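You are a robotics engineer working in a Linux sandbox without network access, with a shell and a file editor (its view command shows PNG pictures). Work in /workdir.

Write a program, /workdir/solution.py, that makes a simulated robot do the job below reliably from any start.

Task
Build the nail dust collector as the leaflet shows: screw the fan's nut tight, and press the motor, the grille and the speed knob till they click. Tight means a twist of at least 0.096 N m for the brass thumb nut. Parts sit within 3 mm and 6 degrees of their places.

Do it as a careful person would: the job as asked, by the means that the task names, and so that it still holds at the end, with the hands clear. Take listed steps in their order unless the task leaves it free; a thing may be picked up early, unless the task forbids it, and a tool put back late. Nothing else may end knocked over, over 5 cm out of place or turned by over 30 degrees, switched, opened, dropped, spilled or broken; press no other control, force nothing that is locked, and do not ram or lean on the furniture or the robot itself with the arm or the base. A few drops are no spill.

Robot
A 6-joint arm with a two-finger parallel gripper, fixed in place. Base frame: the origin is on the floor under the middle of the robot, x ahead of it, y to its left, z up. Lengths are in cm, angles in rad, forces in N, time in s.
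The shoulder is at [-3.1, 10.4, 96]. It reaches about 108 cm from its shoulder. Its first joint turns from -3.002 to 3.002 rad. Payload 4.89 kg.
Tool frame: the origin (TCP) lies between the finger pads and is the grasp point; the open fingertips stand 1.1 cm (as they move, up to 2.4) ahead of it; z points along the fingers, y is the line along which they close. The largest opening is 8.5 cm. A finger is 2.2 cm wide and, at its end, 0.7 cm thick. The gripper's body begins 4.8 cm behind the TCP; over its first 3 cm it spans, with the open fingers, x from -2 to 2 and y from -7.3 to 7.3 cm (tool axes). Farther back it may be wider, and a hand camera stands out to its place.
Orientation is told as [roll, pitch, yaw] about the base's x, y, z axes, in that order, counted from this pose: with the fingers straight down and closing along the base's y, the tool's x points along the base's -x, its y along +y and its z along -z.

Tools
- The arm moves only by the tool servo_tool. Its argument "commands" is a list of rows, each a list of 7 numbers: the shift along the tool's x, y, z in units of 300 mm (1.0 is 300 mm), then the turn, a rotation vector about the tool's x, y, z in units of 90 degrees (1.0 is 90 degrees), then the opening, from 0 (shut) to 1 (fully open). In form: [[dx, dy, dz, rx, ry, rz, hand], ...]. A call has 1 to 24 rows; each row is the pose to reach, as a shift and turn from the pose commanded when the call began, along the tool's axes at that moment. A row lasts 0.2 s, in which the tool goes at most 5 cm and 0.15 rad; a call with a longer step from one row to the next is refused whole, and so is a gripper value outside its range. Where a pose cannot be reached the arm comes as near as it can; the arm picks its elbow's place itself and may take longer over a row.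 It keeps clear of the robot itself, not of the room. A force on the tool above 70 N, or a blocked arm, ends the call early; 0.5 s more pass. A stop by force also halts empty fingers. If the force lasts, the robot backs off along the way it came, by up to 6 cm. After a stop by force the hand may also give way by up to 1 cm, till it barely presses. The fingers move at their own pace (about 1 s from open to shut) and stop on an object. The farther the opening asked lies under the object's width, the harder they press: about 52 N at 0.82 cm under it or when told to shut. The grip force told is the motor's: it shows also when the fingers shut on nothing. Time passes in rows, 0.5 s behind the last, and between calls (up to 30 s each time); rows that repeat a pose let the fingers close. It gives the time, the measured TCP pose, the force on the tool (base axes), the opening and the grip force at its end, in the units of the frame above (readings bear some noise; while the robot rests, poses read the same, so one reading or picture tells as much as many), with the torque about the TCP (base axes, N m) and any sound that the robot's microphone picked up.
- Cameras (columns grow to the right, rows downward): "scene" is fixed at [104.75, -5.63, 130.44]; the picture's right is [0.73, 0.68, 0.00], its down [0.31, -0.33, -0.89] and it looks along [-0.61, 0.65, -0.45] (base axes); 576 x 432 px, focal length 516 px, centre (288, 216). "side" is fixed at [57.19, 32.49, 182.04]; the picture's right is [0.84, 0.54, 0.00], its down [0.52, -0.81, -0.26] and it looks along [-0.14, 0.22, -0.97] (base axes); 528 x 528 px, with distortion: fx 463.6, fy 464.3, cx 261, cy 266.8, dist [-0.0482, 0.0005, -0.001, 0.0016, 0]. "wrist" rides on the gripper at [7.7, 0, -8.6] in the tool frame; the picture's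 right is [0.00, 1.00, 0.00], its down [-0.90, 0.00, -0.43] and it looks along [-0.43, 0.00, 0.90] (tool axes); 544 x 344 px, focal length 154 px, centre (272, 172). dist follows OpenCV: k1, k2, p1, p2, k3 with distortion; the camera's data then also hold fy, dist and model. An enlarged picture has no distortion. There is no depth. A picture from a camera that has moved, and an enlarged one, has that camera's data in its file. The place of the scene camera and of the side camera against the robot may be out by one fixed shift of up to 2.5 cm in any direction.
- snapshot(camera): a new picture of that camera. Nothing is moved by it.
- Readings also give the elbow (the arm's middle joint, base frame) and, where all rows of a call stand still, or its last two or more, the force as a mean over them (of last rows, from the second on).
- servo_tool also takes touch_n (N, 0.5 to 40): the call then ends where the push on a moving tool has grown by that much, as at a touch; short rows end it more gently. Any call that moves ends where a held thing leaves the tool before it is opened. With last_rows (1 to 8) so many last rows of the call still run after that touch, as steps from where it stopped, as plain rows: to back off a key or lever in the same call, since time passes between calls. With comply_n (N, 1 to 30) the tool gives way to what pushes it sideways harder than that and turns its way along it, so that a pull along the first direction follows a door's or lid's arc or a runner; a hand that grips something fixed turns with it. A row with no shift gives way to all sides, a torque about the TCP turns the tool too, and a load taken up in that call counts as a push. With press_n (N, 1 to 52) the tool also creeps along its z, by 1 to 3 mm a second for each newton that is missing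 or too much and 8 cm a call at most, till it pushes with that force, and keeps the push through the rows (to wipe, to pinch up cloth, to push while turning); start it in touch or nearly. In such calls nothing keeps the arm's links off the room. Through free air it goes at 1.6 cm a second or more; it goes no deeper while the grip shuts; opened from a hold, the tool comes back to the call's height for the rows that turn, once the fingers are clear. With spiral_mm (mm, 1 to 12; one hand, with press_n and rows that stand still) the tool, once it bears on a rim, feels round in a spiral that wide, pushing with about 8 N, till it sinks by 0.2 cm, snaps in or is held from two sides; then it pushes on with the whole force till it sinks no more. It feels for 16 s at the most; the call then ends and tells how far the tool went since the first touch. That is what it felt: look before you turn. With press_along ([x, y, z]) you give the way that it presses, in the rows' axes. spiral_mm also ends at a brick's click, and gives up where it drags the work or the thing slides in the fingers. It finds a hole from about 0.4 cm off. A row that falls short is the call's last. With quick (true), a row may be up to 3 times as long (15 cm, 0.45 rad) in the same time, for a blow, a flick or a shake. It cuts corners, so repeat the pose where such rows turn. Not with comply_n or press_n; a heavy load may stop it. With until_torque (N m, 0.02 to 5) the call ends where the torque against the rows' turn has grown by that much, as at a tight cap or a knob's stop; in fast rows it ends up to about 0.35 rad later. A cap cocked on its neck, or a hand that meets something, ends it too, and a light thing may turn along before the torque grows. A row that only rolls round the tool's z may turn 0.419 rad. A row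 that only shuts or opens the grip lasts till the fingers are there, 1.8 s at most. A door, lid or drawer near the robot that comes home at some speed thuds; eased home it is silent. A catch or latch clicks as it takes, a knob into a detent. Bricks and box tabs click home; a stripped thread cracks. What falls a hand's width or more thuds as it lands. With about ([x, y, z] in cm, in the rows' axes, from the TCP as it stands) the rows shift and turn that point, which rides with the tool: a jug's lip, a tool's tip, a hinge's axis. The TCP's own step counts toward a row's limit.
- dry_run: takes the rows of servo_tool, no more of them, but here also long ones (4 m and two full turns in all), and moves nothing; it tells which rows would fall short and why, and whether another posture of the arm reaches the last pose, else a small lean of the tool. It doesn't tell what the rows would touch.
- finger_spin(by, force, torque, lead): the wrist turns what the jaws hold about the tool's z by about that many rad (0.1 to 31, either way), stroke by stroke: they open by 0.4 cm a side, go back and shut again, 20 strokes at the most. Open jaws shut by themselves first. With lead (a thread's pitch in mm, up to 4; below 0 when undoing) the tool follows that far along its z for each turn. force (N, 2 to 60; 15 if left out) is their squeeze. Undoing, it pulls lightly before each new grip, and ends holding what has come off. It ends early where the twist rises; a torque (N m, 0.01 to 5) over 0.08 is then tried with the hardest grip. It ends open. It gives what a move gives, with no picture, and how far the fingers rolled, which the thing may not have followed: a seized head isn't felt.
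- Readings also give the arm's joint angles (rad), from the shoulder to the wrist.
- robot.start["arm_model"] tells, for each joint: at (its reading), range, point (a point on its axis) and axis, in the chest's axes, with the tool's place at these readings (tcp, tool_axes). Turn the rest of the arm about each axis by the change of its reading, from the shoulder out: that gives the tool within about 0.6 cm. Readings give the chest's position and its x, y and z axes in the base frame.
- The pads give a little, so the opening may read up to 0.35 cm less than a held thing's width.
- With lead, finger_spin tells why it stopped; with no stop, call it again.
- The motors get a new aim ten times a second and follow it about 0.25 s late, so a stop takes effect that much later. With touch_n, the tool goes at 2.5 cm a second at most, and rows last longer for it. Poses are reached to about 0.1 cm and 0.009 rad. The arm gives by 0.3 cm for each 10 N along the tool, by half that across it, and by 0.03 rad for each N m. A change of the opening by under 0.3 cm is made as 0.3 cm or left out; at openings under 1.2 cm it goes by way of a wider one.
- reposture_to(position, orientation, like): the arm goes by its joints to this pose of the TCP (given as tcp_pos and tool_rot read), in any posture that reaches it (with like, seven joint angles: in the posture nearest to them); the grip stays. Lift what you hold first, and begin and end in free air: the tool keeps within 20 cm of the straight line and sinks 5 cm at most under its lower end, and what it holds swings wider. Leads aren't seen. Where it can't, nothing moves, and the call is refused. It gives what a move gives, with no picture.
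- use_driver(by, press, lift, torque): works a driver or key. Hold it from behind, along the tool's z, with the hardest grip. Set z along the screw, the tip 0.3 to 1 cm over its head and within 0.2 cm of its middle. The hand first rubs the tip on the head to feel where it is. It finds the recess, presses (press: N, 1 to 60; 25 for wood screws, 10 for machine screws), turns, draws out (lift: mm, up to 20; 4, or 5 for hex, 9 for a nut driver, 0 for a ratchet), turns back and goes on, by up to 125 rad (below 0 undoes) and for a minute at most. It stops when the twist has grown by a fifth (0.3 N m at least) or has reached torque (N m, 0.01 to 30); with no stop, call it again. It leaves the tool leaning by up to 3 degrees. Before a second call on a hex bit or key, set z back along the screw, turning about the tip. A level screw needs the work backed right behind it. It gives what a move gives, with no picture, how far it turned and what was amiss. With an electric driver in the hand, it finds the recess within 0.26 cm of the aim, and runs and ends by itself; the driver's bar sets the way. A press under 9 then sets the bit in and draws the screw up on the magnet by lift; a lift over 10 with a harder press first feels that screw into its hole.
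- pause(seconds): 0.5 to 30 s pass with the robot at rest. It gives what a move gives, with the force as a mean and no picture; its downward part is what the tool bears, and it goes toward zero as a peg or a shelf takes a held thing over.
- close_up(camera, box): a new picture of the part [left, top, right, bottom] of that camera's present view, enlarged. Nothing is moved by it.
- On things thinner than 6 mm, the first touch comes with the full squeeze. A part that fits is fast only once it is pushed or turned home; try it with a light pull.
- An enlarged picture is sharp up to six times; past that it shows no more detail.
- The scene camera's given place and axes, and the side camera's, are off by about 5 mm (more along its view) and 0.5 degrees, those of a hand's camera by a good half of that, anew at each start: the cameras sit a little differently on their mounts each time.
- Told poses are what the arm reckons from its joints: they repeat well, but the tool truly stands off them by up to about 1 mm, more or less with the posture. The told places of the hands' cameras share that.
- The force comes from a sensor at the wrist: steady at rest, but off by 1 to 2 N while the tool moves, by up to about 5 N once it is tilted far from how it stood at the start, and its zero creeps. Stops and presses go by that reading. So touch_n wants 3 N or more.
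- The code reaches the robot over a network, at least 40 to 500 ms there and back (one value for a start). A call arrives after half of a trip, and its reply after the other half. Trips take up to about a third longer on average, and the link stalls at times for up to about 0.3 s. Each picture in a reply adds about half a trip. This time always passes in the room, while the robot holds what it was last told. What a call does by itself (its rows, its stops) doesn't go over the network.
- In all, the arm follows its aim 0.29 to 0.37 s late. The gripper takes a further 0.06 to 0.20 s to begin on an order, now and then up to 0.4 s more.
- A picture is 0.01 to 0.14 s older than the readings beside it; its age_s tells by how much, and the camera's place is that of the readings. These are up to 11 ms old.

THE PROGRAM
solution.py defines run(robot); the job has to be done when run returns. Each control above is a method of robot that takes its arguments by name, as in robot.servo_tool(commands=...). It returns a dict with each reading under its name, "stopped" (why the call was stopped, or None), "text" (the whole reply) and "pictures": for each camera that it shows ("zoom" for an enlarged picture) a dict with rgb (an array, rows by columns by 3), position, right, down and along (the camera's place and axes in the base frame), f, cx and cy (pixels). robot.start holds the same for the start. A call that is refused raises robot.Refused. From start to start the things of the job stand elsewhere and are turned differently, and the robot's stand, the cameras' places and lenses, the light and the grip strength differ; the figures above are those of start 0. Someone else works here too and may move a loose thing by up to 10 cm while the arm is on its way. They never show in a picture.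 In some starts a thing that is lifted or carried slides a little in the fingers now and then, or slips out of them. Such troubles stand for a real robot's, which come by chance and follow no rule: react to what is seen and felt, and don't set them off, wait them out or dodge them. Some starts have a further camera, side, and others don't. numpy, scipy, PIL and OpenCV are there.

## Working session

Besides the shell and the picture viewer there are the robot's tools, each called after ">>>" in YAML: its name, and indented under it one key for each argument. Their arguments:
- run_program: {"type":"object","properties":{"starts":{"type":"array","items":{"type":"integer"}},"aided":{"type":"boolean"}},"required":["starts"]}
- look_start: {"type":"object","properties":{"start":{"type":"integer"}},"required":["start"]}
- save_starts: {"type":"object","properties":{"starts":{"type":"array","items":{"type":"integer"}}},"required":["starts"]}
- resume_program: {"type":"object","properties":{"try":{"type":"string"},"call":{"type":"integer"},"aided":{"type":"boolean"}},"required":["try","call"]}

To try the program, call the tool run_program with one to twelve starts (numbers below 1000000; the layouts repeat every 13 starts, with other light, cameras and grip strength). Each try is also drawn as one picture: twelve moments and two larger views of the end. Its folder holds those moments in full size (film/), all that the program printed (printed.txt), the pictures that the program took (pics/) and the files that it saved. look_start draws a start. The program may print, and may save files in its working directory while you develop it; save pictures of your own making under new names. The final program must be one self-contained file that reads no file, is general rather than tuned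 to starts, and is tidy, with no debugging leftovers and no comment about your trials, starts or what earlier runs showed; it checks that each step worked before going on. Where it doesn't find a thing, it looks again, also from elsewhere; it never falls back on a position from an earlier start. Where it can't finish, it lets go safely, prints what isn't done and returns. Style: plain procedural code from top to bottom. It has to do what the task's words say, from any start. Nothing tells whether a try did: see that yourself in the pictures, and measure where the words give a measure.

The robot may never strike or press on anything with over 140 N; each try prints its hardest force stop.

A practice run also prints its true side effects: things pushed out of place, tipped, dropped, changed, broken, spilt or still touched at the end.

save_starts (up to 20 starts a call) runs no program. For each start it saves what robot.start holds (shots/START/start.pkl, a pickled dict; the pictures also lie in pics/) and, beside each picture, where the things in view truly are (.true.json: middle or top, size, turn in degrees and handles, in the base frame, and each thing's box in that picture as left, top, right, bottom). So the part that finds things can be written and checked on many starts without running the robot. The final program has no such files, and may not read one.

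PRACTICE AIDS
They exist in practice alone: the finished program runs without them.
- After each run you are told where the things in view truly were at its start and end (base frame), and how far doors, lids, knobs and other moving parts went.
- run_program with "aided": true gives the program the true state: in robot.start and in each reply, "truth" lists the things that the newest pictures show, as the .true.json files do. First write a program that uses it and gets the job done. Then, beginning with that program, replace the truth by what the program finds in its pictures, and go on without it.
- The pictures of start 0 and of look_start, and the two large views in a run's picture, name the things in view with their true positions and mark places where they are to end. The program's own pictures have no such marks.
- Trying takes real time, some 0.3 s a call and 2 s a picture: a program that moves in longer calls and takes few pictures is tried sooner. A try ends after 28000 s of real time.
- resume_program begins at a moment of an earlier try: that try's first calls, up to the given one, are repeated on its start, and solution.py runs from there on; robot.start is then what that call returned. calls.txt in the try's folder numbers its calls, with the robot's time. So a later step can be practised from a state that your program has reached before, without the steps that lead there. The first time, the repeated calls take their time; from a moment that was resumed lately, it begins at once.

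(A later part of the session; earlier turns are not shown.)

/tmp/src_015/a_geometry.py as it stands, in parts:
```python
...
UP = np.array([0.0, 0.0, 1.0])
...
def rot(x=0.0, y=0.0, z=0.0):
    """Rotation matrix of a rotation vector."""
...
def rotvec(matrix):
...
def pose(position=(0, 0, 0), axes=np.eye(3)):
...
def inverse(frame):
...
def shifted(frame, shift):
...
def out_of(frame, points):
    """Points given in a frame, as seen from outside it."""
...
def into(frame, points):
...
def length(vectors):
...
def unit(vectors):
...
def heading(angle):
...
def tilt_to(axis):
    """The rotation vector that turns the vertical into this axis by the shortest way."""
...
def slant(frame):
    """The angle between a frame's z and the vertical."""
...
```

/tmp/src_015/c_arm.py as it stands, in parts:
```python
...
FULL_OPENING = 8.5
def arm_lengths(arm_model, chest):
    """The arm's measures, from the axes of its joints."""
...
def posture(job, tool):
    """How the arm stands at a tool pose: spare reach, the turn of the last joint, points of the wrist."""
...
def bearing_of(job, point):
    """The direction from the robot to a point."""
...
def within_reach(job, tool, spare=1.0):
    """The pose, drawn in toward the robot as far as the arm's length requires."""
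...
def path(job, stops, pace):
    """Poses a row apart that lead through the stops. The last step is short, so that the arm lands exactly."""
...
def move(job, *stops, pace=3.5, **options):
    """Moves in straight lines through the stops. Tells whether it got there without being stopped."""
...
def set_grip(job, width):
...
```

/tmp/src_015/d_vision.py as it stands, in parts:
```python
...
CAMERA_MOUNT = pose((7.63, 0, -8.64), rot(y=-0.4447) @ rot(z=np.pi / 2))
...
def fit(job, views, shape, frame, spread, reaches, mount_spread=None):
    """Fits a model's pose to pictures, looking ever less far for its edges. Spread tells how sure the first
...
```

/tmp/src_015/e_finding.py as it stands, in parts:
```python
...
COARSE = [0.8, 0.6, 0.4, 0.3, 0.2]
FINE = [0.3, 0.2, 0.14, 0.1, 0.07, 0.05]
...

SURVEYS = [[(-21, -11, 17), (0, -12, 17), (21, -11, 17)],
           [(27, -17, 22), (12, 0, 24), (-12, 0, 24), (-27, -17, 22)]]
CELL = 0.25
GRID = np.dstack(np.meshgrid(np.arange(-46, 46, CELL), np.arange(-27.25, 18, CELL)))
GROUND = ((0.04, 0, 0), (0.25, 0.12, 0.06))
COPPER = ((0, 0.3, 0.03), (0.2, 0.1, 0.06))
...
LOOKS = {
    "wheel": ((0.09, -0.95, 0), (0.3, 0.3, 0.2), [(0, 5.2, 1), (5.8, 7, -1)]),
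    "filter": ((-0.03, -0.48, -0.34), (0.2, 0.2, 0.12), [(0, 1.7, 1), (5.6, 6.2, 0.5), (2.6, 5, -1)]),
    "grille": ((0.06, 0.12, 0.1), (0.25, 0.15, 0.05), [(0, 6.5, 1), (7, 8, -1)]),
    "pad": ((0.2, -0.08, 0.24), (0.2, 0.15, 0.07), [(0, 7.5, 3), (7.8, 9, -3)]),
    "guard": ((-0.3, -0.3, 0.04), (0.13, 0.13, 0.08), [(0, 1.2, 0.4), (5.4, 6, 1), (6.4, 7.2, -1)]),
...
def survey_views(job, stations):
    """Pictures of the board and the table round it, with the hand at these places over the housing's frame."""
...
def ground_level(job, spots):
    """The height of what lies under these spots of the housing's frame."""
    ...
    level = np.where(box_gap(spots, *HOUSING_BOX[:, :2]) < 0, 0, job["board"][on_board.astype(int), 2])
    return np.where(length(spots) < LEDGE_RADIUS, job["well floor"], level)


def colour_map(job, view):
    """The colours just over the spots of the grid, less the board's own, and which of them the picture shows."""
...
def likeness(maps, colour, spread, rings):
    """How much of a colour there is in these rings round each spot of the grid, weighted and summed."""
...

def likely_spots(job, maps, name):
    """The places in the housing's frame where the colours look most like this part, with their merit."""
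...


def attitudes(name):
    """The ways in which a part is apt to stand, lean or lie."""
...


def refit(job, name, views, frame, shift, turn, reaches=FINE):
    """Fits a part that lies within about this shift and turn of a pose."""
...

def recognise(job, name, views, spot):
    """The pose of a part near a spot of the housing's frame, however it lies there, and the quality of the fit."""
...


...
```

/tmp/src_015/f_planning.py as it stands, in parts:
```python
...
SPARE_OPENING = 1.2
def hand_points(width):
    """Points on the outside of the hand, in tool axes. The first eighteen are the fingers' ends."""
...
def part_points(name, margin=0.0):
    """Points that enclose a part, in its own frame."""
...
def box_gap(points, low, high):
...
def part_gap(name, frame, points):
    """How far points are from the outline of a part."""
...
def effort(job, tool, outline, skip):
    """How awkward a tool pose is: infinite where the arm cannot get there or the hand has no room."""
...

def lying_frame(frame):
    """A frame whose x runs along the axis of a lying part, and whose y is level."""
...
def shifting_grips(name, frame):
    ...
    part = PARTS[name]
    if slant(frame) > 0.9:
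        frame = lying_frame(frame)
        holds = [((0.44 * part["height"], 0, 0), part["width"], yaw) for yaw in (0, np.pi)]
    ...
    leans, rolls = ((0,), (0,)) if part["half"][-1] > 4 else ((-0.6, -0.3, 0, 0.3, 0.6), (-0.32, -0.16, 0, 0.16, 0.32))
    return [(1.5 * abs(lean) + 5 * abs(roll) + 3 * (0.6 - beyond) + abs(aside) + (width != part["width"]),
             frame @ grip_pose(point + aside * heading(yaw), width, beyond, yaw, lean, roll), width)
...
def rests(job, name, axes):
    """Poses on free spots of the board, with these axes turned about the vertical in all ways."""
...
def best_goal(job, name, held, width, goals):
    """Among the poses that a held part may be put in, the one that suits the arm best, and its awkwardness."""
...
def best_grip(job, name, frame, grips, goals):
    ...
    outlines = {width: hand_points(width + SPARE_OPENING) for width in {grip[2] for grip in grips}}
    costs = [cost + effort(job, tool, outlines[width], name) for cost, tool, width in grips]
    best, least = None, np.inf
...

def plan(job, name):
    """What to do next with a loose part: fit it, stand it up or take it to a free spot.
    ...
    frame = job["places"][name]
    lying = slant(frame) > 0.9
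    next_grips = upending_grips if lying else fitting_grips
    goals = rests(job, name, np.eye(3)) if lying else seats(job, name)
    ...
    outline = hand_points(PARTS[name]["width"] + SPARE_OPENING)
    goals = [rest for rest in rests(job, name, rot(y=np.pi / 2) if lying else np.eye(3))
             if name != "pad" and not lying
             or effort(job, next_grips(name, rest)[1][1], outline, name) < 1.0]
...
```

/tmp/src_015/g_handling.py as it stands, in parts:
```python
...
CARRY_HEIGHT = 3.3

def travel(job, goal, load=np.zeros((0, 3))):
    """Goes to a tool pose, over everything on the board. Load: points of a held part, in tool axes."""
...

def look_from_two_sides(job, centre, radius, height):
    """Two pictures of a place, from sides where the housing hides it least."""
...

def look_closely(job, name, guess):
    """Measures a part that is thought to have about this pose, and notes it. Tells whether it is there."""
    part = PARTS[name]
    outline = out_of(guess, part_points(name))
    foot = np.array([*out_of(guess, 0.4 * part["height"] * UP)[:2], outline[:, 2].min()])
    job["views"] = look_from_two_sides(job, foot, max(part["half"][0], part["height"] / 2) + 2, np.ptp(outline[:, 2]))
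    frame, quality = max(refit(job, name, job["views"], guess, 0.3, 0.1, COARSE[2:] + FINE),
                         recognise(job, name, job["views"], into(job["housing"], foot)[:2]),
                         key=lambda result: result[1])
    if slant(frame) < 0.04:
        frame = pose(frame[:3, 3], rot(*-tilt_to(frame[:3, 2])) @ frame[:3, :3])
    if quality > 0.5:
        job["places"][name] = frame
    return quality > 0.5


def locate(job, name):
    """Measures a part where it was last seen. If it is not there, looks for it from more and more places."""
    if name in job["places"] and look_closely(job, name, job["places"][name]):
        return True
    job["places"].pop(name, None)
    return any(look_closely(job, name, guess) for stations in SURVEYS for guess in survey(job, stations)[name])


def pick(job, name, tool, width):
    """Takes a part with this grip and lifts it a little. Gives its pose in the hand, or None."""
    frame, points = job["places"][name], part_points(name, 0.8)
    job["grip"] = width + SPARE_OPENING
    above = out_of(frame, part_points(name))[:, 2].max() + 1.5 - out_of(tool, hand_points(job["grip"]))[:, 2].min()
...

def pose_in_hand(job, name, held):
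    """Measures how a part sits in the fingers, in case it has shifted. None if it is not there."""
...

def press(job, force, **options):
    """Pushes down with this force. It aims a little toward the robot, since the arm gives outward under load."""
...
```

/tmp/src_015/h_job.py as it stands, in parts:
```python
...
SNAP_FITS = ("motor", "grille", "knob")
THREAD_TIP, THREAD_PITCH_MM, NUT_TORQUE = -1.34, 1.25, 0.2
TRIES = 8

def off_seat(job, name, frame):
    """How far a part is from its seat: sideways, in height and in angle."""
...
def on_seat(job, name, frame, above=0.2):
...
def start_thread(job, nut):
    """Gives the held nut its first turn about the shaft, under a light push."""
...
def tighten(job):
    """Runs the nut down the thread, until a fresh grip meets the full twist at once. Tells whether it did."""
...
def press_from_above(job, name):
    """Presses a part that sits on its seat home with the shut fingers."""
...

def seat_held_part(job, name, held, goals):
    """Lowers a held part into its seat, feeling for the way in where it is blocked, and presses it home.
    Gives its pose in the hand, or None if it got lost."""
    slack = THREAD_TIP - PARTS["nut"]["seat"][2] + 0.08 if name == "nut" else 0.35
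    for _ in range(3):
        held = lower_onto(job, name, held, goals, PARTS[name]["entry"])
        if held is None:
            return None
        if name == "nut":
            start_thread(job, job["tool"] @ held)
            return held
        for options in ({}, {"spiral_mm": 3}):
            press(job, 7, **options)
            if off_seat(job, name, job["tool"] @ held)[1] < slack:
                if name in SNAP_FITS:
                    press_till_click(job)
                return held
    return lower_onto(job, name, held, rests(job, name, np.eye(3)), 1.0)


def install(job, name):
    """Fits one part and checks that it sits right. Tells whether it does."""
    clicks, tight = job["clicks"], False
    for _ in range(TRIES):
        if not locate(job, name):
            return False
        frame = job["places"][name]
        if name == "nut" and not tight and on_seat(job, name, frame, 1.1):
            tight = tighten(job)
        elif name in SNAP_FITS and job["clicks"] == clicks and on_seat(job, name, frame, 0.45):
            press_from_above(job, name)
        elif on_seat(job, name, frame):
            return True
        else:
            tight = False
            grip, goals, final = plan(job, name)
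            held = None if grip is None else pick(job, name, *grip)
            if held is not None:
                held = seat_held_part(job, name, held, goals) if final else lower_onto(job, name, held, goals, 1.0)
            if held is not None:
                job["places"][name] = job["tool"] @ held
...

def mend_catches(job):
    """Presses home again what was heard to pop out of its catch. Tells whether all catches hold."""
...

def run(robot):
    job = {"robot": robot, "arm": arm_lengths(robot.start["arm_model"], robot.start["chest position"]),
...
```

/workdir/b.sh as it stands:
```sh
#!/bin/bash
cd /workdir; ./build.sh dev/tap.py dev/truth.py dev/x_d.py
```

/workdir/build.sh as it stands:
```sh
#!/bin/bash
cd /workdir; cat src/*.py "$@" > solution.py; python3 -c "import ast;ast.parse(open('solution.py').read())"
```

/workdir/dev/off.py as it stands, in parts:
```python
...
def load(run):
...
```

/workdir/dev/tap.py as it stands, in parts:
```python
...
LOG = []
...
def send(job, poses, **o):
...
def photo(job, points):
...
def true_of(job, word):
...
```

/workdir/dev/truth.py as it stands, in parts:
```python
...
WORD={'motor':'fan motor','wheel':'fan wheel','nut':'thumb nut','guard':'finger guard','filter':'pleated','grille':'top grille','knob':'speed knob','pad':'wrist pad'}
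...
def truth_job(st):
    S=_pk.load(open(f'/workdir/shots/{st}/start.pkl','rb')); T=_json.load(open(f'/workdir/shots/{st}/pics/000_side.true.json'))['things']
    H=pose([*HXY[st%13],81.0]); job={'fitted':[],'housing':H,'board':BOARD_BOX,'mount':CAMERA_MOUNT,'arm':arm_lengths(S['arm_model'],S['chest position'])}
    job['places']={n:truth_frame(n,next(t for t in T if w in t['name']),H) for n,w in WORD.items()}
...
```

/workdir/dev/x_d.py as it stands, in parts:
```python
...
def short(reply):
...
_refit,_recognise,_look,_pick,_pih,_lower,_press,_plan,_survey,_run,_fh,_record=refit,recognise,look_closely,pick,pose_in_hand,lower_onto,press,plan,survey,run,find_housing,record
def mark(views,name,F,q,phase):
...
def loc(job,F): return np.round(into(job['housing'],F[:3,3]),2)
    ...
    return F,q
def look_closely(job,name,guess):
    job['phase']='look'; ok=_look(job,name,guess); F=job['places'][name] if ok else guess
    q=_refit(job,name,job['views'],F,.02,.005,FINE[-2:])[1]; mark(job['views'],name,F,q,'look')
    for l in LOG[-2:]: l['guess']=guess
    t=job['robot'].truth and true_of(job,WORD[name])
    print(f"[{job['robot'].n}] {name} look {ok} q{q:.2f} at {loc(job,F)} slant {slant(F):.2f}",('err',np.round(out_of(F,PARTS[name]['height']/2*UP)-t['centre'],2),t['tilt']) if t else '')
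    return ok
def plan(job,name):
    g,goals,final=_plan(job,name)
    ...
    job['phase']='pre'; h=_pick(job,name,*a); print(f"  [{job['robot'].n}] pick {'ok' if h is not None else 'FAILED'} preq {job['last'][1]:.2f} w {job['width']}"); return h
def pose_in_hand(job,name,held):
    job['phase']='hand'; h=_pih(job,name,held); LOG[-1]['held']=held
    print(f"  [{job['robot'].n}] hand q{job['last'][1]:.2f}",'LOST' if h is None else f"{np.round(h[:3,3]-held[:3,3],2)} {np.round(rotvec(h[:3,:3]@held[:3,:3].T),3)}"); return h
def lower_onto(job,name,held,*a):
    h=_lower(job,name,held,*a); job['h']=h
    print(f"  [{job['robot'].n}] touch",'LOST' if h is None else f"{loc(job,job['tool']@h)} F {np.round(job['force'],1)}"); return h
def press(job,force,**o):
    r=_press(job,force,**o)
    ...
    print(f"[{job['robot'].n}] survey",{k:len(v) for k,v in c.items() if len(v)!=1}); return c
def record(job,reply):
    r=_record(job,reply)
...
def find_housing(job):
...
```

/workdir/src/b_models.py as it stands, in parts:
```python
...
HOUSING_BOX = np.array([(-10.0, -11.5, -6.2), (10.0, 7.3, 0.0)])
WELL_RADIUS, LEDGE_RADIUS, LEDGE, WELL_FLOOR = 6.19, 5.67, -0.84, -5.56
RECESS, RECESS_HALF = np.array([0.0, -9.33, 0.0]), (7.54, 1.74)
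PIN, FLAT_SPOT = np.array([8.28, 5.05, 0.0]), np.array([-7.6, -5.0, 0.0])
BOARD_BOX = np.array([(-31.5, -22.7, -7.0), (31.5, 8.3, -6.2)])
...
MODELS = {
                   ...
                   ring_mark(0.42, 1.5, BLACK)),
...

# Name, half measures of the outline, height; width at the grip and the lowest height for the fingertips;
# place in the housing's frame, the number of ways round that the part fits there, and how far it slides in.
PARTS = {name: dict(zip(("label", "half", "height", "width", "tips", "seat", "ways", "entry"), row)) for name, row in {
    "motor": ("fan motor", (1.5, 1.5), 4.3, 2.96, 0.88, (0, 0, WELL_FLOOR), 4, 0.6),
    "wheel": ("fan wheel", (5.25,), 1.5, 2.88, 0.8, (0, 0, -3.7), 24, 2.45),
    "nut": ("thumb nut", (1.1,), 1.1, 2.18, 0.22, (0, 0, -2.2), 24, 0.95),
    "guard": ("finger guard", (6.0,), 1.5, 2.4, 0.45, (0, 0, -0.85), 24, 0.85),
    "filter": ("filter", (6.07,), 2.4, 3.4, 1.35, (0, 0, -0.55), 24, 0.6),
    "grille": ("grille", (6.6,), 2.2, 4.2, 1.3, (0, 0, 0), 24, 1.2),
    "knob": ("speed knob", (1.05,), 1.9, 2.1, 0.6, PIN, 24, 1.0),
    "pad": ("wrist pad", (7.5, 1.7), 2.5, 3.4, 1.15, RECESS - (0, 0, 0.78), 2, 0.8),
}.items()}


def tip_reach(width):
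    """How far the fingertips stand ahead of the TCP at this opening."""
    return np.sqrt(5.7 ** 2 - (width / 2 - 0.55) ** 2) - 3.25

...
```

```bash
cd /workdir && cat > dev/sub.py <<'E'
def sub(f,a,b):
    f='/workdir/'+f; s=open(f).read(); assert s.count(a)==1,(f,a,s.count(a)); open(f,'w').write(s.replace(a,b))
def between(f,a,b,new):
    f='/workdir/'+f; s=open(f).read(); i=s.index(a); j=s.index(b,i) if b else len(s); open(f,'w').write(s[:i]+new+s[j:])
E
python3 - <<'E'
exec(open('dev/sub.py').read())
between('src/b_models.py','# Name, half measures','def tip_reach','''# Name, half measures of the outline, height; width at the grip and the lowest height for the fingertips;
# place in the housing's frame, the number of ways round that the part fits there, and how far it slides in;
# the level up to which the well is filled once the part is fitted.
COLUMNS = ("label", "half", "height", "width", "tips", "seat", "ways", "entry", "fills")
PARTS = {name: dict(zip(COLUMNS, row)) for name, row in {
    "motor": ("fan motor", (1.5, 1.5), 4.3, 2.96, 0.88, (0, 0, WELL_FLOOR), 4, 0.6, -4.5),
    "wheel": ("fan wheel", (5.25,), 1.5, 2.88, 0.8, (0, 0, -3.7), 24, 2.45, -2.7),
    "nut": ("thumb nut", (1.1,), 1.1, 2.18, 0.22, (0, 0, -2.2), 24, 0.95, -2.7),
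    "guard": ("finger guard", (6.0,), 1.5, 2.4, 0.45, (0, 0, -0.85), 24, 0.85, -0.6),
    "filter": ("filter", (6.07,), 2.4, 3.4, 1.35, (0, 0, -0.55), 24, 0.6, 0.5),
    "grille": ("grille", (6.6,), 2.2, 4.2, 1.3, (0, 0, 0), 24, 1.2, 1.0),
    "knob": ("speed knob", (1.05,), 1.9, 2.1, 0.6, PIN, 24, 1.0, 1.0),
    "pad": ("wrist pad", (7.5, 1.7), 2.5, 3.4, 1.15, RECESS - (0, 0, 0.78), 2, 0.8, 1.0),
}.items()}


''')
F='src/e_finding.py'
sub(F,'''SURVEYS = [[(-21, -11, 17), (0, -12, 17), (21, -11, 17)],
           [(27, -17, 22), (12, 0, 24), (-12, 0, 24), (-27, -17, 22)]]''','''SURVEYS = [[(-21, -11, 17), (0, -12, 17), (21, -11, 17)],
           [(27, -17, 22), (16, 4, 20), (0, 5, 15), (-16, 4, 20), (-27, -17, 22)]]''')
sub(F,'''    return np.where(length(spots) < LEDGE_RADIUS, job["well floor"], level)''','''    filled = PARTS[job["fitted"][-1]]["fills"] if job["fitted"] else WELL_FLOOR
    return np.where(length(spots) < LEDGE_RADIUS, filled, level)''')
between(F,'def likely_spots','def attitudes','''def likely_spots(job, maps, name, near=None):
    """The places in the housing's frame where the colours look most like this part, with their merit.
    It is expected on the bare board or table, or else on any ground near a given spot."""
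    spots, size = GRID.reshape(-1, 2), PARTS[name]["half"][0]
    merit = likeness(maps, *LOOKS[name])
    if near is None:
        merit *= 0.1 + likeness(maps, *GROUND, [(size + 1, size + 2, 1)])
    else:
        merit *= np.exp(-(length(spots - near) / 16) ** 2)
    if name == "motor":
        merit *= 8 * np.sqrt(np.abs(likeness(maps, *COPPER, [(0, 2, 1)])))
    points = out_of(job["housing"], np.c_[spots, ground_level(job, spots) + 0.9])
    for other, frame in job["places"].items():
        if other != name and other not in job["fitted"]:
            merit[part_gap(other, frame, points) < 0.5] *= 0.3
    best = []
    for _ in range(3):
        best.append((spots[merit.argmax()], merit.max()))
        merit[length(spots - best[-1][0]) < size + 2] = -1
    return [(spot, value) for spot, value in best if value > 0.4 * max(best[0][1], 0.05) or near is not None]


''')
between(F,'def recognise',None,'''def resting_pose(job, name, spot, axes):
    """The pose of a part that has these axes and touches the ground, with its middle over a spot."""
    place = spot - axes[:2, 2] * PARTS[name]["height"] * 0.4
    outline = part_points(name) @ axes.T
    return job["housing"] @ pose((*place, (ground_level(job, place + outline[:, :2]) - outline[:, 2]).max()), axes)


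def best_fits(tries, count):
    return sorted(tries, key=lambda result: -result[1])[:count]


def recognise(job, name, views, spot):
    """The pose of a part that lies in a usual way near a spot of the housing's frame, and the fit's quality."""
    tries = [fit(job, views, MODELS[name], resting_pose(job, name, spot, axes), [1, 1, 0.3, 0.1, 0.1, 0.2],
                 [1.2] + COARSE) for axes in attitudes(name)]
    return best_fits([refit(job, name, views, frame, 0.5, 0.15, COARSE[2:] + FINE)
                      for frame, _ in best_fits(tries, 4)], 1)[0]


def recognise_fallen(job, name, views, spot):
    """The same for a part that may have come to rest in any way. Tries many poses and varies the best ones."""
    random, size, tries = np.random.default_rng(0), PARTS[name]["half"][0], []
    tilts = (0, 0, 0.3, 0.6, 0.9, 1.2) if size > 4 else (0, 0.6, 1.3, np.pi / 2, np.pi / 2, 1.9)
    for tilt in tilts * 40:
        axes = rot(z=random.uniform(0, 2 * np.pi)) @ rot(y=tilt) @ rot(z=random.uniform(0, 2 * np.pi))
        guess = resting_pose(job, name, spot + random.normal(0, 0.4 + 0.25 * size, 2), axes)
        tries.append(refit(job, name, views, guess, 1, 0.2, [1.2, 0.8, 0.6, 0.4, 0.3]))
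    for _ in range(2):
        tries = best_fits(tries, 8)
        for frame, _ in tries * 5:
            guess = frame @ pose(random.normal(0, 0.5, 3), rot(*random.normal(0, 0.15, 3)))
            tries.append(refit(job, name, views, guess, 1, 0.2, COARSE))
    return best_fits([refit(job, name, views, frame, 0.5, 0.15) for frame, _ in best_fits(tries, 4)], 1)[0]


def survey(job, stations, wanted, last_seen):
    """Looks over the board and notes where each loose part lies. Yields the possible poses of the wanted part:
    first the usual ones, then those that it may have taken in a fall near where it was last seen."""
    views = survey_views(job, stations)
    maps, candidates = [colour_map(job, view) for view in views], {}
    for name in LOOKS:
        if name not in job["fitted"]:
            found = [(*recognise(job, name, views, spot), merit) for spot, merit in likely_spots(job, maps, name)]
            found = sorted((item for item in found if item[1] > 0.3), key=lambda item: -item[1] - item[2])
            candidates[name] = [item[0] for item in found]
            if found:
                job["places"][name] = found[0][0]
    yield from candidates[wanted]
    near = None if last_seen is None else into(job["housing"], last_seen[:3, 3])[:2]
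    found = [recognise_fallen(job, wanted, views, spot) for spot, _ in likely_spots(job, maps, wanted, near)]
    yield from (frame for frame, _ in best_fits(found, 3))
''')
P='src/f_planning.py'
sub(P,'''    goals = [rest for rest in rests(job, name, rot(y=np.pi / 2) if lying else np.eye(3))
''','''    goals = [rest for rest in rests(job, name, lying_frame(frame)[:3, :3].T @ frame[:3, :3] if lying else np.eye(3))
''')
sub(P,"    lying = slant(frame) > 0.9\n","    lying = lies_on_side(name, frame)\n")
sub(P,"    if slant(frame) > 0.9:\n","    if lies_on_side(name, frame):\n")
sub(P,"def lying_frame(",'''def lies_on_side(name, frame):
    return PARTS[name]["half"][0] < 4 and slant(frame) > 0.9


def lying_frame(''')
G='src/g_handling.py'
between(G,'def travel','def look_from_two_sides','''def safe_height(job, tool, load):
    """The least height at which a tool pose clears all that may be under the hand, its load and the wrist.
    A load is kept low over the board, and is only raised near the housing and the leaflet."""
    outline = hand_points(job["width"]) if load is None else np.vstack([hand_points(job["width"]), load])
    points = into(job["housing"], np.vstack([out_of(tool, outline), posture(job, tool)["links"]]))
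    radii = np.r_[np.zeros(len(outline)), [6] * 3]
    high = (box_gap(points[:, :2], *HOUSING_BOX[:, :2]) < 4 + radii) | (points[:, 1] > 14) | (load is None)
    lack = np.where(high, 0, BOARD_BOX[1, 2]) + CARRY_HEIGHT + radii - points[:, 2]
    return tool[2, 3] + max(0, lack.max())


def travel(job, goal, load=None):
    """Goes to a tool pose in one arch over everything on the way. Load: points of a held part, in tool axes."""
    steps = [job["tool"]] + path(job, [goal], 3.0)
    heights = [safe_height(job, step, load) for step in steps]
    heights = np.minimum(np.maximum.accumulate(heights), np.maximum.accumulate(heights[::-1])[::-1])
    stops = [within_reach(job, shifted(step, (height - step[2, 3]) * UP), 0.5) for step, height in zip(steps, heights)]
    if load is None:
        return move(job, *stops, goal)
    return move(job, *stops) and move(job, goal, pace=0.5, touch_n=12)


''')
between(G,'def look_closely','def pick','''def look_closely(job, name, guess):
    """Measures a part that is thought to have about this pose, and notes it. Tells whether it is there."""
    part = PARTS[name]
    outline = out_of(guess, part_points(name))
    foot = np.array([*out_of(guess, 0.4 * part["height"] * UP)[:2], outline[:, 2].min()])
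    views = look_from_two_sides(job, foot, max(part["half"][0], part["height"] / 2) + 2, np.ptp(outline[:, 2]))
    spot = into(job["housing"], foot)[:2]
    tries = [refit(job, name, views, guess, 0.3, 0.1, COARSE[2:] + FINE), recognise(job, name, views, spot)]
    if best_fits(tries, 1)[0][1] < 0.65:
        tries.append(recognise_fallen(job, name, views, spot))
    frame, quality = best_fits(tries, 1)[0]
    if slant(frame) < 0.04:
        frame = pose(frame[:3, 3], rot(*-tilt_to(frame[:3, 2])) @ frame[:3, :3])
    if quality > 0.5:
        job["places"][name], job["views"] = frame, views
    return quality > 0.5


def locate(job, name):
    """Measures a part where it was last seen. If it is not there, looks for it from more and more places."""
    last_seen = job["places"].pop(name, None)
    if last_seen is not None and look_closely(job, name, last_seen):
        return True
    return any(look_closely(job, name, guess)
               for stations in SURVEYS for guess in survey(job, stations, name, last_seen))


''')
E
sed -n '/^def pick/,$p' src/g_handling.py | head -5; grep -n "well floor" src/* dev/*
```

```text
def pick(job, name, tool, width):
    """Takes a part with this grip and lifts it a little. Gives its pose in the hand, or None."""
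    frame, points = job["places"][name], part_points(name, 0.8)
    job["grip"] = width + SPARE_OPENING
    above = out_of(frame, part_points(name))[:, 2].max() + 1.5 - out_of(tool, hand_points(job["grip"]))[:, 2].min()
src/h_job.py:120:           "mount": CAMERA_MOUNT, "board": BOARD_BOX, "well floor": WELL_FLOOR,
```

```bash
cd /workdir && python3 - <<'E'
exec(open('dev/sub.py').read())
G='src/g_handling.py'
between(G,'def look_closely','def locate','''def look_closely(job, name, guess):
    """Measures a part that is thought to have about this pose, and notes it. Tells whether it is there."""
    part = PARTS[name]
    for _ in range(3):
        outline = out_of(guess, part_points(name))
        foot = np.array([*out_of(guess, 0.4 * part["height"] * UP)[:2], outline[:, 2].min()])
        views = look_from_two_sides(job, foot, max(part["half"][0], part["height"] / 2) + 2, np.ptp(outline[:, 2]))
        spot = into(job["housing"], foot)[:2]
        tries = [refit(job, name, views, guess, 0.3, 0.1, COARSE[2:] + FINE), recognise(job, name, views, spot)]
        if best_fits(tries, 1)[0][1] < 0.65:
            tries.append(recognise_fallen(job, name, views, spot))
        guess, quality = best_fits(tries, 1)[0]
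        if quality < 0.5:
            break
        if length(out_of(guess, 0.4 * part["height"] * UP)[:2] - foot[:2]) < 1.8:
            level = rot(*-tilt_to(guess[:3, 2])) if slant(guess) < 0.04 else np.eye(3)
            job["places"][name], job["views"] = pose(guess[:3, 3], level @ guess[:3, :3]), views
            return True
    return False


''')
between(G,'def pick',None,'''def pick(job, name, tool, width):
    """Takes a part with this grip and lifts it a little. Gives its pose in the hand, or None."""
    frame = job["places"][name]
    job["grip"] = width + SPARE_OPENING
    above = out_of(frame, part_points(name))[:, 2].max() + 1.5 - out_of(tool, hand_points(job["grip"]))[:, 2].min()
    way_in = UP - tool[2, 1] * tool[:3, 1]
    start = shifted(tool, above * way_in / way_in[2])
    travel(job, start)
    view = photo(job, out_of(frame, part_points(name, 0.8)))
    seen, _ = refit(job, name, job["views"] + [view], frame, 0.1, 0.02)
    if refit(job, name, [view], seen, 0.05, 0.01, FINE[-3:])[1] < 0.3:
        return None
    tool, frame = (shifted(item, seen[:3, 3] - frame[:3, 3]) for item in (tool, frame))
    if not move(job, tool, pace=0.45, touch_n=6) and job["tool"][2, 3] < tool[2, 3] + 0.3:
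        tool = shifted(job["tool"], 0.25 * UP)
        move(job, tool)
    if length(job["tool"][:3, 3] - tool[:3, 3]) < 0.3:
        held = inverse(job["tool"]) @ frame
        held[1, 3] -= (held[:3, 3] + held[:3, 2] * PARTS[name]["height"] / 2)[1]
        set_grip(job, width - 0.6 if name == "pad" else 0)
        if width - 0.5 < job["width"] < width + 1.0:
            job["held width"] = job["width"]
            move(job, shifted(job["tool"], 2 * UP), pace=0.7)
            return held
        set_grip(job, width + SPARE_OPENING)
    move(job, start, pace=1)
    return None


def holding(job):
    return job["held width"] is not None and abs(job["width"] - job["held width"]) < 0.45


def pose_in_hand(job, name, held):
    """Measures how a part sits in the fingers, in case it has shifted."""
    view = photo(job, out_of(job["tool"] @ held, part_points(name, 1.0)))
    frame, quality = refit(job, name, [view], view["tool"] @ held, 0.25, 0.05, [0.5, 0.4] + FINE)
    return inverse(view["tool"]) @ frame if quality > 0.3 else held


def let_go(job):
    """Opens the fingers a little, if they hold something, and draws them off upward."""
    if holding(job):
        set_grip(job, job["held width"] + 0.9)
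    job["held width"] = None
    move(job, shifted(job["tool"], 3 * UP), pace=1)


def press(job, force, **options):
    """Pushes down with this force. It aims a little toward the robot, since the arm gives outward under load."""
    way = unit(-UP - 0.14 * heading(bearing_of(job, job["tool"][:3, 3]))) if not options else -UP
    along = [float(value) for value in way @ job["tool"][:3, :3]]
    return send(job, [job["tool"]] * 5, press_n=force, press_along=along, **options)


def press_till_click(job):
    clicks = job["clicks"]
    for force in (20, 36, 52, 52):
        press(job, force)
        if job["clicks"] > clicks:
            break
    press(job, 1)
    return job["clicks"] > clicks


def lower_onto(job, name, held, goals, entry):
    """Takes a held part to the best of the goals and lowers it there from this height until it touches.
    Gives its pose in the hand. It stops where it is if the part slips out."""
    goal = best_goal(job, name, held, job["width"], goals)[0]
    above = shifted(goal @ inverse(held), (entry + 0.8) * UP)
    if holding(job) and not travel(job, above, out_of(held, part_points(name))) and holding(job):
        move(job, shifted(job["tool"], UP), pace=0.5)
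    if not holding(job):
        return held
    held = pose_in_hand(job, name, held)
    if PARTS[name]["ways"] > 4:
        turn = rotvec(goal[:3, :3] @ (job["tool"] @ held)[:3, :3].T)
        goal = pose(goal[:3, 3], rot(z=-turn[2]) @ goal[:3, :3])
    tool = goal @ inverse(held)
    if move(job, shifted(tool, (entry + 0.35) * UP), pace=0.5, touch_n=12):
        move(job, shifted(tool, -0.5 * UP), pace=0.25, touch_n=4)
    return held


''')
P='src/f_planning.py'
sub(P,"costs = [cost + effort(job, tool, outlines[width], name) for cost, tool, width in grips]","costs = [cost + 3 * abs(tool[2, 1]) + effort(job, tool, outlines[width], name) for cost, tool, width in grips]")
sub(P,"1.5 * abs(lean) + 5 * abs(roll)","1.5 * abs(lean) + 2 * abs(roll)")
H='src/h_job.py'
sub(H,"TRIES = 8","TRIES = 12")
between(H,'def seat_held_part','def mend_catches','''def seat_held_part(job, name, held, goals):
    """Lowers a held part into its seat, feeling for the way in where it is blocked, and presses it home.
    If it will not go in, it is put back on the board. Gives its pose in the hand."""
    slack = THREAD_TIP - PARTS["nut"]["seat"][2] + 0.3 if name == "nut" else 0.35
    for _ in range(3):
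        held = lower_onto(job, name, held, goals, PARTS[name]["entry"])
        for options in ({}, {"spiral_mm": 3}):
            if not holding(job):
                return held
            if name != "nut":
                press(job, 7, **options)
            if off_seat(job, name, job["tool"] @ held)[1] < slack:
                if name == "nut":
                    start_thread(job, job["tool"] @ held)
                elif name in SNAP_FITS:
                    press_till_click(job)
                return held
    job["blocked"] = True
    return lower_onto(job, name, held, rests(job, name, np.eye(3)), 1.0)


def handle(job, name):
    """Takes a loose part one step on: into its seat, or to a better place. Tells whether there is a way to."""
    grip, goals, final = plan(job, name)
    held = None if grip is None else pick(job, name, *grip)
    if held is not None:
        held = seat_held_part(job, name, held, goals) if final else lower_onto(job, name, held, goals, 1.0)
        frame = job["tool"] @ held
        fallen = resting_pose(job, name, into(job["housing"], frame[:3, 3])[:2], np.eye(3))
        job["places"][name] = frame if holding(job) else fallen
        let_go(job)
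    if job.pop("blocked", False):
        check_housing(job)
    return grip is not None


def install(job, name):
    """Fits one part and checks that it sits right. Tells whether it does."""
    clicks, tight = job["clicks"], False
    for _ in range(TRIES):
        if not locate(job, name):
            return False
        frame = job["places"][name]
        if name == "nut" and not tight and on_seat(job, name, frame, 1.1):
            tight = tighten(job)
        elif name in SNAP_FITS and job["clicks"] == clicks and on_seat(job, name, frame, 0.45):
            press_from_above(job, name)
        elif on_seat(job, name, frame):
            return True
        elif not handle(job, name):
            return False
    return False


''')
between(H,'def run(',None,'''def build(job):
    if find_housing(job):
        for name in PARTS:
            if not install(job, name):
                return
            job["fitted"].append(name)
            if not mend_catches(job):
                print("Not done: a catch has come undone.")
                return


def withdraw(job):
    """Sets down whatever the hand still holds, and takes the hand clear of the work."""
    if holding(job):
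        move(job, shifted(job["tool"], -15 * UP), pace=0.4, touch_n=5)
        let_go(job)
    move(job, within_reach(job, shifted(job["tool"], 12 * UP)))


def run(robot):
    job = {"robot": robot, "arm": arm_lengths(robot.start["arm_model"], robot.start["chest position"]),
           "mount": CAMERA_MOUNT, "board": BOARD_BOX, "grip": FULL_OPENING, "held width": None,
           "clicks": 0, "pops": 0, "places": {}, "fitted": []}
    record(job, robot.start)
    for step in (build, withdraw):
        try:
            step(job)
        except robot.Refused as refusal:
            print("The robot refused a call:", refusal)
    left = [part["label"] for name, part in PARTS.items() if name not in job["fitted"]]
    if left:
        print("Not done: " + ", ".join(left) + ".")
    elif job["pops"] == 0:
        print("The dust collector is built.")
''')
sub(G,'def pick(','''def check_housing(job):
    """Measures the housing again, in case it has been moved on the board."""
    before = job["housing"]
    views = look_from_two_sides(job, before[:3, 3], 16, 0)
    for shifts, turns in (((0,), (0,)), (np.arange(-10, 11, 2), (-0.3, 0, 0.3))):
        guesses = [before @ pose((x, y, 0), rot(z=turn)) for x in shifts for y in shifts for turn in turns]
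        tries = [fit(job, views, HOUSING_FACE, guess, [1, 1, 0, 0, 0, 0.1], [1.2] + COARSE) for guess in guesses]
        frame, quality = fit(job, views, HOUSING_FACE, best_fits(tries, 1)[0][0], [0.3, 0.3, 0, 0, 0, 0.02], FINE)
        if quality > 0.4:
            job["housing"], job["board"] = frame, job["board"] + into(frame, before[:3, 3])
            return


def pick(''')
D='dev/x_d.py'
between(D,'def look_closely','def plan','''def look_closely(job,name,guess):
    job['phase']='look'; ok=_look(job,name,guess); F=job['places'][name] if ok else job['last'][0]; views=job['last'][2]
    q=_refit(job,name,views,F,.02,.005,FINE[-2:])[1]; mark(views,name,F,q,'look')
    t=job['robot'].truth and true_of(job,WORD[name])
    for l in LOG[-2:]: l['guess']=guess
    print(f"[{job['robot'].n}] {name} look {ok} q{q:.2f} at {loc(job,F)} slant {slant(F):.2f}",('err',np.round(out_of(F,PARTS[name]['height']/2*UP)-t['centre'],2),t['tilt']) if t else '')
    return ok
''')
between(D,'def pose_in_hand','def press','''def pose_in_hand(job,name,held):
    job['phase']='hand'; h=_pih(job,name,held); LOG[-1]['held']=held
    print(f"  [{job['robot'].n}] hand q{job['last'][1]:.2f}",'POOR' if h is held else f"{np.round(h[:3,3]-held[:3,3],2)} {np.round(rotvec(h[:3,:3]@held[:3,:3].T),3)}"); return h
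def lower_onto(job,name,held,*a):
    job['carrying']=name; h=_lower(job,name,held,*a); job['h']=h; job['carrying']=None
    print(f"  [{job['robot'].n}] touch",'' if holding(job) else 'LOST', f"{loc(job,job['tool']@h)} F {np.round(job['force'],1)}"); return h
''')
between(D,'def survey','def record','''def survey(job,st,wanted,last):
    job['phase']='survey'; n=len(LOG); k=0
    for g in _survey(job,st,wanted,last):
        if k==0:
            for l in LOG[n:]: l.update(phase='survey',name=wanted,last=last,fitted=list(job['fitted']),places=dict(job['places']))
        print(f"[{job['robot'].n}] survey{len(st)} {wanted} #{k} {loc(job,g)} {slant(g):.2f}"); k+=1
        yield g
''')
open('dev/x_drop.py','w').write('''
# emulated slips: every part is let go once, somewhere on its way
_travel=travel; DROPPED=set(); RNG=[]
DROP_PARTS=list(PARTS)
def travel(job,goal,load=None):
    name=job.get('carrying')
    if load is None or name in DROPPED or name not in DROP_PARTS: return _travel(job,goal,load)
    if not RNG: RNG.append(np.random.default_rng(int(abs(job['mount'][0,3]*1e6))%99991))
    if name=='motor' and RNG[0].random()<.4: return _travel(job,goal,load)
    DROPPED.add(name)
    steps = [job["tool"]] + path(job, [goal], 3.0)
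    heights = [safe_height(job, step, load) for step in steps]
    heights = np.minimum(np.maximum.accumulate(heights), np.maximum.accumulate(heights[::-1])[::-1])
    stops = [within_reach(job, shifted(step, (height - step[2, 3]) * UP), 0.5) for step, height in zip(steps, heights)]
    poses=[within_reach(job,p,.2) for p in path(job,stops,3.5)]; k=int(RNG[0].integers(2,len(poses)))
    if k>18: send(job,poses[:k-10]); poses=poses[k-10:]; k=10
    back=inverse(job['tool']); rows=[]; poses=(poses+[poses[-1]]*4)[:k+4]
    for i,p in enumerate(poses):
        s=back@p; rows.append([float(v) for v in [*s[:3,3]/30,*rotvec(s[:3,:3])/(np.pi/2),min(1,(job['grip'] if i<k else job['held width']+2.5)/8.5)]])
    r=record(job,job['robot'].servo_tool(commands=rows)); job['grip']=job['held width']+2.5
    print('  DROP',name,'row',k,'at',loc(job,poses[k]),short(r)[:60])
    return False
''')
E
./build.sh dev/tap.py dev/truth.py dev/x_d.py dev/x_drop.py; sed -i "s/job={'fitted'/job={'held width':None,'fitted'/" dev/truth.py; python3 /tmp/t4.py | cut -c1-220
```

```text
0 motor:0/-0.9 wheel:0/0.1 nut:0/-0.6 guard:28/-0.2 filter:0/0.0 grille:0/-0.1 knob:7/-2.4 pad:0/0.3 0.4
1 motor*:34/0.5>[  8. -20.]57/0.7 :0/-0.0 wheel:0/-0.1 nut:0/-0.8 guard:34/-0.3 filter:0/-0.1 grille:7/-0.0 knob:14/-2.1 pad:0/0.9 0.5
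2 motor*:1/0.1>[-18.   1.]0/-2.1 *:29/1.2>[  2. -20.]61/0.2 :0/-0.2 wheel:9/1.1 nut:0/-1.2 guard:0/-0.0 filter:0/0.0 grille:7/0.5 knob:0/0.0 pad:0/1.2 0.8
3 motor*:34/1.7>[-18.  -7.]34/-0.6 *:29/1.2>[-18. -16.]61/-0.2 :0/0.7 wheel:0/-0.0 nut:0/-1.0 guard:0/-0.1 filter:0/-0.1 grille:0/0.0 knob:0/0.7 pad:0/0.8 0.7
4 motor*:33/0.1>[-26.  -9.]34/2.5 *:29/-1.0>[-26. -12.]61/-0.4 :0/-0.1 wheel:0/-0.0 nut:0/-0.1 guard:28/0.0 filter:0/-0.0 grille:6/0.6 knob:7/-1.1 pad:0/0.9 0.7
5 motor*:33/0.2>[-18. -13.]34/2.2 *:29/-1.4>[-20. -16.]61/-0.2 :0/0.1 wheel:9/1.0 nut:0/0.1 guard:7/-0.1 filter:7/-0.2 grille:6/0.3 knob:0/0.3 pad:0/1.0 0.8
6 motor*:30/-1.4>[-18. -14.]61/-0.2 :0/0.1 wheel:0/-0.1 nut:39/-1.2 guard:7/-0.1 filter:0/0.0 grille:0/0.1 knob:0/-0.1 pad:0/0.4 0.6
7 motor*:13/0.0>[-18.  -9.]0/-0.0 *:33/-0.0>[-28. -10.]57/0.6 :0/0.1 wheel:0/0.1 nut:0/0.5 guard:28/-0.1 filter:0/-0.1 grille:2/0.3 knob:14/-2.0 pad:7/0.9 0.7
8 motor*:1/-0.4>[-26.  -9.]0/-2.0 *:29/1.3>[-20. -20.]61/-0.2 :0/0.2 wheel:0/0.1 nut:28/-0.8 guard:28/-0.1 filter:0/-0.1 grille:7/-1.0 knob:14/-0.3 pad:0/0.8 0.7
9 motor*:18/1.0>[ 16. -13.]17/2.0 *:38/-1.2>[-28.  -6.]52/0.3 :0/-0.2 wheel:0/0.0 nut:0/0.1 guard:41/-0.3 filter:0/0.1 grille:0/-0.0 knob:0/-0.6 pad:0/1.4 0.8
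10 motor:0/-0.4 wheel:0/0.0 nut:0/0.2 guard:28/-0.2 filter:0/-0.1 grille:7/-0.1 knob:7/0.5 pad*:18/0.5>[-24. -15.]18/0.2 :0/0.4 0.7
11 motor*:16/0.1>[-16. -13.]17/-0.1 *:33/-0.2>[  6. -18.]57/0.6 :0/-0.7 wheel:0/-0.1 nut:37/-1.3 guard:28/-0.1 filter:0/-0.0 grille:0/-0.0 knob:7/0.7 pad:0/0.1 0.6
12 motor*:1/-0.0>[ 16. -15.]0/2.0 *:33/-1.3>[-16. -10.]57/-0.6 :0/0.6 wheel:0/0.1 nut:0/0.3 guard:14/-0.0 filter:0/-0.1 grille:6/0.3 knob:0/-0.8 pad:0/0.6 0.8
```

```bash
cd /workdir && python3 - <<'E'
exec(open('dev/sub.py').read())
sub('src/h_job.py','''        if name == "nut" and not tight and on_seat(job, name, frame, 1.1):
            tight = tighten(job)
''','''        if name == "nut" and on_seat(job, name, frame, 1.1):
            if tight:
                return on_seat(job, name, frame, 0.3)
            tight = tighten(job)
''')
E
./build.sh dev/tap.py dev/truth.py dev/x_d.py dev/x_drop.py
```

```text
(no output)
```

>>> run_program:
  starts: [7,1,2,3]
  aided: true

```text
start 7: the program ran to its end; ended at 551 s after 235 calls; force stops 0; side effects: none; picture: runs/016_start7/film.png
truly, at the start (base frame, cm): fan wheel middle [24.2, 54.7, 75.5], turned 54.0 degrees; finger guard middle [71.0, 76.5, 75.5], turned 0.0 degrees; pleated filter middle [23.6, 79.3, 76.0], turned -150.0 degrees; wrist pad middle [43.1, 58.6, 76.0], turned 171.0 degrees; fan motor middle [54.6, 52.2, 75.6], turned -144.0 degrees; brass thumb nut middle [61.9, 60.5, 75.3], turned -7.0 degrees; top grille middle [75.3, 56.2, 75.8], turned 163.0 degrees; speed knob middle [61.8, 68.0, 75.7], turned 0.0 degrees; brown parts board middle [47.0, 68.5, 74.4], turned 0.0 degrees; dust collector housing middle [47.0, 73.4, 78.4], turned 0.0 degrees
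truly, at the end (base frame, cm): fan wheel middle [28.5, 67.8, 75.5], turned 96.0 degrees; finger guard middle [71.0, 76.5, 75.5], turned 0.0 degrees; pleated filter middle [23.6, 79.3, 76.0], turned -150.0 degrees; wrist pad middle [43.1, 58.6, 76.0], turned 171.0 degrees; fan motor middle [47.0, 75.7, 77.6], turned -89.0 degrees; brass thumb nut middle [61.9, 60.5, 75.3], turned -7.0 degrees; top grille middle [75.3, 56.2, 75.8], turned 163.0 degrees; speed knob middle [61.8, 68.0, 75.7], turned 0.0 degrees; dust collector housing middle [47.0, 73.4, 78.4], turned 0.0 degrees; brown parts board middle [47.0, 68.5, 74.4], turned 0.0 degrees; dust collector leaflet middle [53.7, 101.5, 87.3], turned 4.0 degrees
Not done: fan wheel, thumb nut, finger guard, filter, grille, speed knob, wrist pad. 234

start 1: the program ran to its end; ended at 352 s after 157 calls; force stops 0; side effects: none; picture: runs/016_start1/film.png
truly, at the start (base frame, cm): fan wheel middle [14.8, 65.3, 75.5], turned -13.0 degrees; finger guard middle [64.4, 84.1, 75.5], turned -112.0 degrees; pleated filter middle [22.9, 84.5, 76.0], turned -1.0 degrees; wrist pad middle [35.5, 62.3, 76.0], turned 3.0 degrees; fan motor middle [26.7, 71.8, 76.3], turned -145.0 degrees; brass thumb nut middle [55.3, 64.6, 75.3], turned 149.0 degrees; top grille middle [70.6, 64.9, 75.9], turned 97.0 degrees; speed knob middle [55.1, 69.8, 75.7], turned -155.0 degrees; dust collector housing middle [42.0, 78.4, 78.4], turned 0.0 degrees; brown parts board middle [42.0, 73.5, 74.4], turned 0.0 degrees
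truly, at the end (base frame, cm): fan wheel middle [14.8, 65.3, 75.5], turned -13.0 degrees; finger guard middle [64.4, 84.1, 75.5], turned -112.0 degrees; pleated filter middle [22.9, 84.5, 76.0], turned -1.0 degrees; wrist pad middle [35.6, 59.9, 76.0], turned -9.0 degrees; fan motor middle [42.3, 81.4, 77.6], turned 2.0 degrees; brass thumb nut middle [55.3, 64.6, 75.3], turned 149.0 degrees; top grille middle [70.6, 64.9, 75.9], turned 97.0 degrees; speed knob middle [55.1, 69.8, 75.7], turned -155.0 degrees; dust collector housing middle [42.3, 79.1, 78.4], turned 1.0 degrees; brown parts board middle [42.0, 73.5, 74.4], turned 0.0 degrees; dust collector leaflet middle [46.7, 105.9, 87.3], turned 2.0 degrees
Not done: fan wheel, thumb nut, finger guard, filter, grille, speed knob, wrist pad. 156

start 2: the program ran to its end; ended at 944 s after 365 calls; force stops 0; side effects: none; picture: runs/016_start2/film.png
truly, at the start (base frame, cm): fan wheel middle [15.5, 46.2, 75.6], turned -55.0 degrees; finger guard middle [68.2, 63.4, 75.5], turned -66.0 degrees; pleated filter middle [16.3, 64.4, 76.0], turned -172.0 degrees; wrist pad middle [33.1, 40.3, 76.0], turned -35.0 degrees; fan motor middle [30.7, 52.7, 76.3], turned 46.0 degrees; brass thumb nut middle [58.2, 45.3, 75.3], turned 160.0 degrees; top grille middle [74.6, 42.5, 75.9], turned 10.0 degrees; speed knob middle [57.4, 41.1, 75.7], turned 161.0 degrees; brown parts board middle [47.0, 53.5, 74.4], turned 0.0 degrees
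truly, at the end (base frame, cm): fan wheel middle [47.1, 60.8, 78.1], turned -65.0 degrees; finger guard middle [47.0, 60.7, 80.8], turned -47.0 degrees; pleated filter middle [47.0, 60.7, 81.6], turned -152.0 degrees; wrist pad middle [33.1, 40.3, 76.0], turned -35.0 degrees; fan motor middle [47.0, 60.7, 77.6], turned 1.0 degrees; brass thumb nut middle [47.0, 60.7, 79.4], turned 0.0 degrees; top grille middle [47.0, 60.7, 82.1], turned 41.0 degrees; speed knob middle [56.0, 55.9, 81.9], turned 169.0 degrees; dust collector housing middle [47.0, 58.4, 78.4], turned 0.0 degrees; dust collector leaflet middle [52.0, 88.0, 87.3], turned 1.0 degrees; brown parts board middle [47.0, 53.5, 74.4], turned 0.0 degrees
Not done: speed knob, wrist pad. 364

start 3: the program ran to its end; ended at 390 s after 184 calls; force stops 0; side effects: none; picture: runs/016_start3/film.png
truly, at the start (base frame, cm): fan wheel middle [13.0, 51.6, 75.5], turned -6.0 degrees; finger guard middle [66.0, 66.5, 75.5], turned 0.0 degrees; pleated filter middle [13.7, 67.5, 76.0], turned 120.0 degrees; wrist pad middle [35.5, 47.3, 76.0], turned 3.0 degrees; fan motor middle [29.1, 61.9, 76.3], turned 63.0 degrees; brass thumb nut middle [44.5, 41.6, 74.5], turned 1.0 degrees; top grille middle [65.8, 50.7, 75.9], turned 0.0 degrees; speed knob middle [56.8, 58.0, 75.7], turned 0.0 degrees
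truly, at the end (base frame, cm): fan wheel middle [41.9, 65.9, 78.1], turned 17.0 degrees; finger guard middle [66.0, 66.5, 75.5], turned 0.0 degrees; pleated filter middle [13.7, 67.5, 76.0], turned 120.0 degrees; wrist pad middle [35.5, 47.3, 76.0], turned 3.0 degrees; fan motor middle [42.0, 65.7, 77.6], turned -91.0 degrees; brass thumb nut middle [42.4, 56.1, 80.8], turned 14.0 degrees; top grille middle [65.8, 50.7, 75.9], turned 0.0 degrees; speed knob middle [56.8, 58.0, 75.7], turned 0.0 degrees; dust collector housing middle [42.0, 63.4, 78.4], turned 0.0 degrees; brown parts board middle [42.0, 58.5, 74.4], turned 0.0 degrees; dust collector leaflet middle [55.3, 87.4, 87.3], turned 5.0 degrees
Not done: thumb nut, finger guard, filter, grille, speed knob, wrist pad. 183
```

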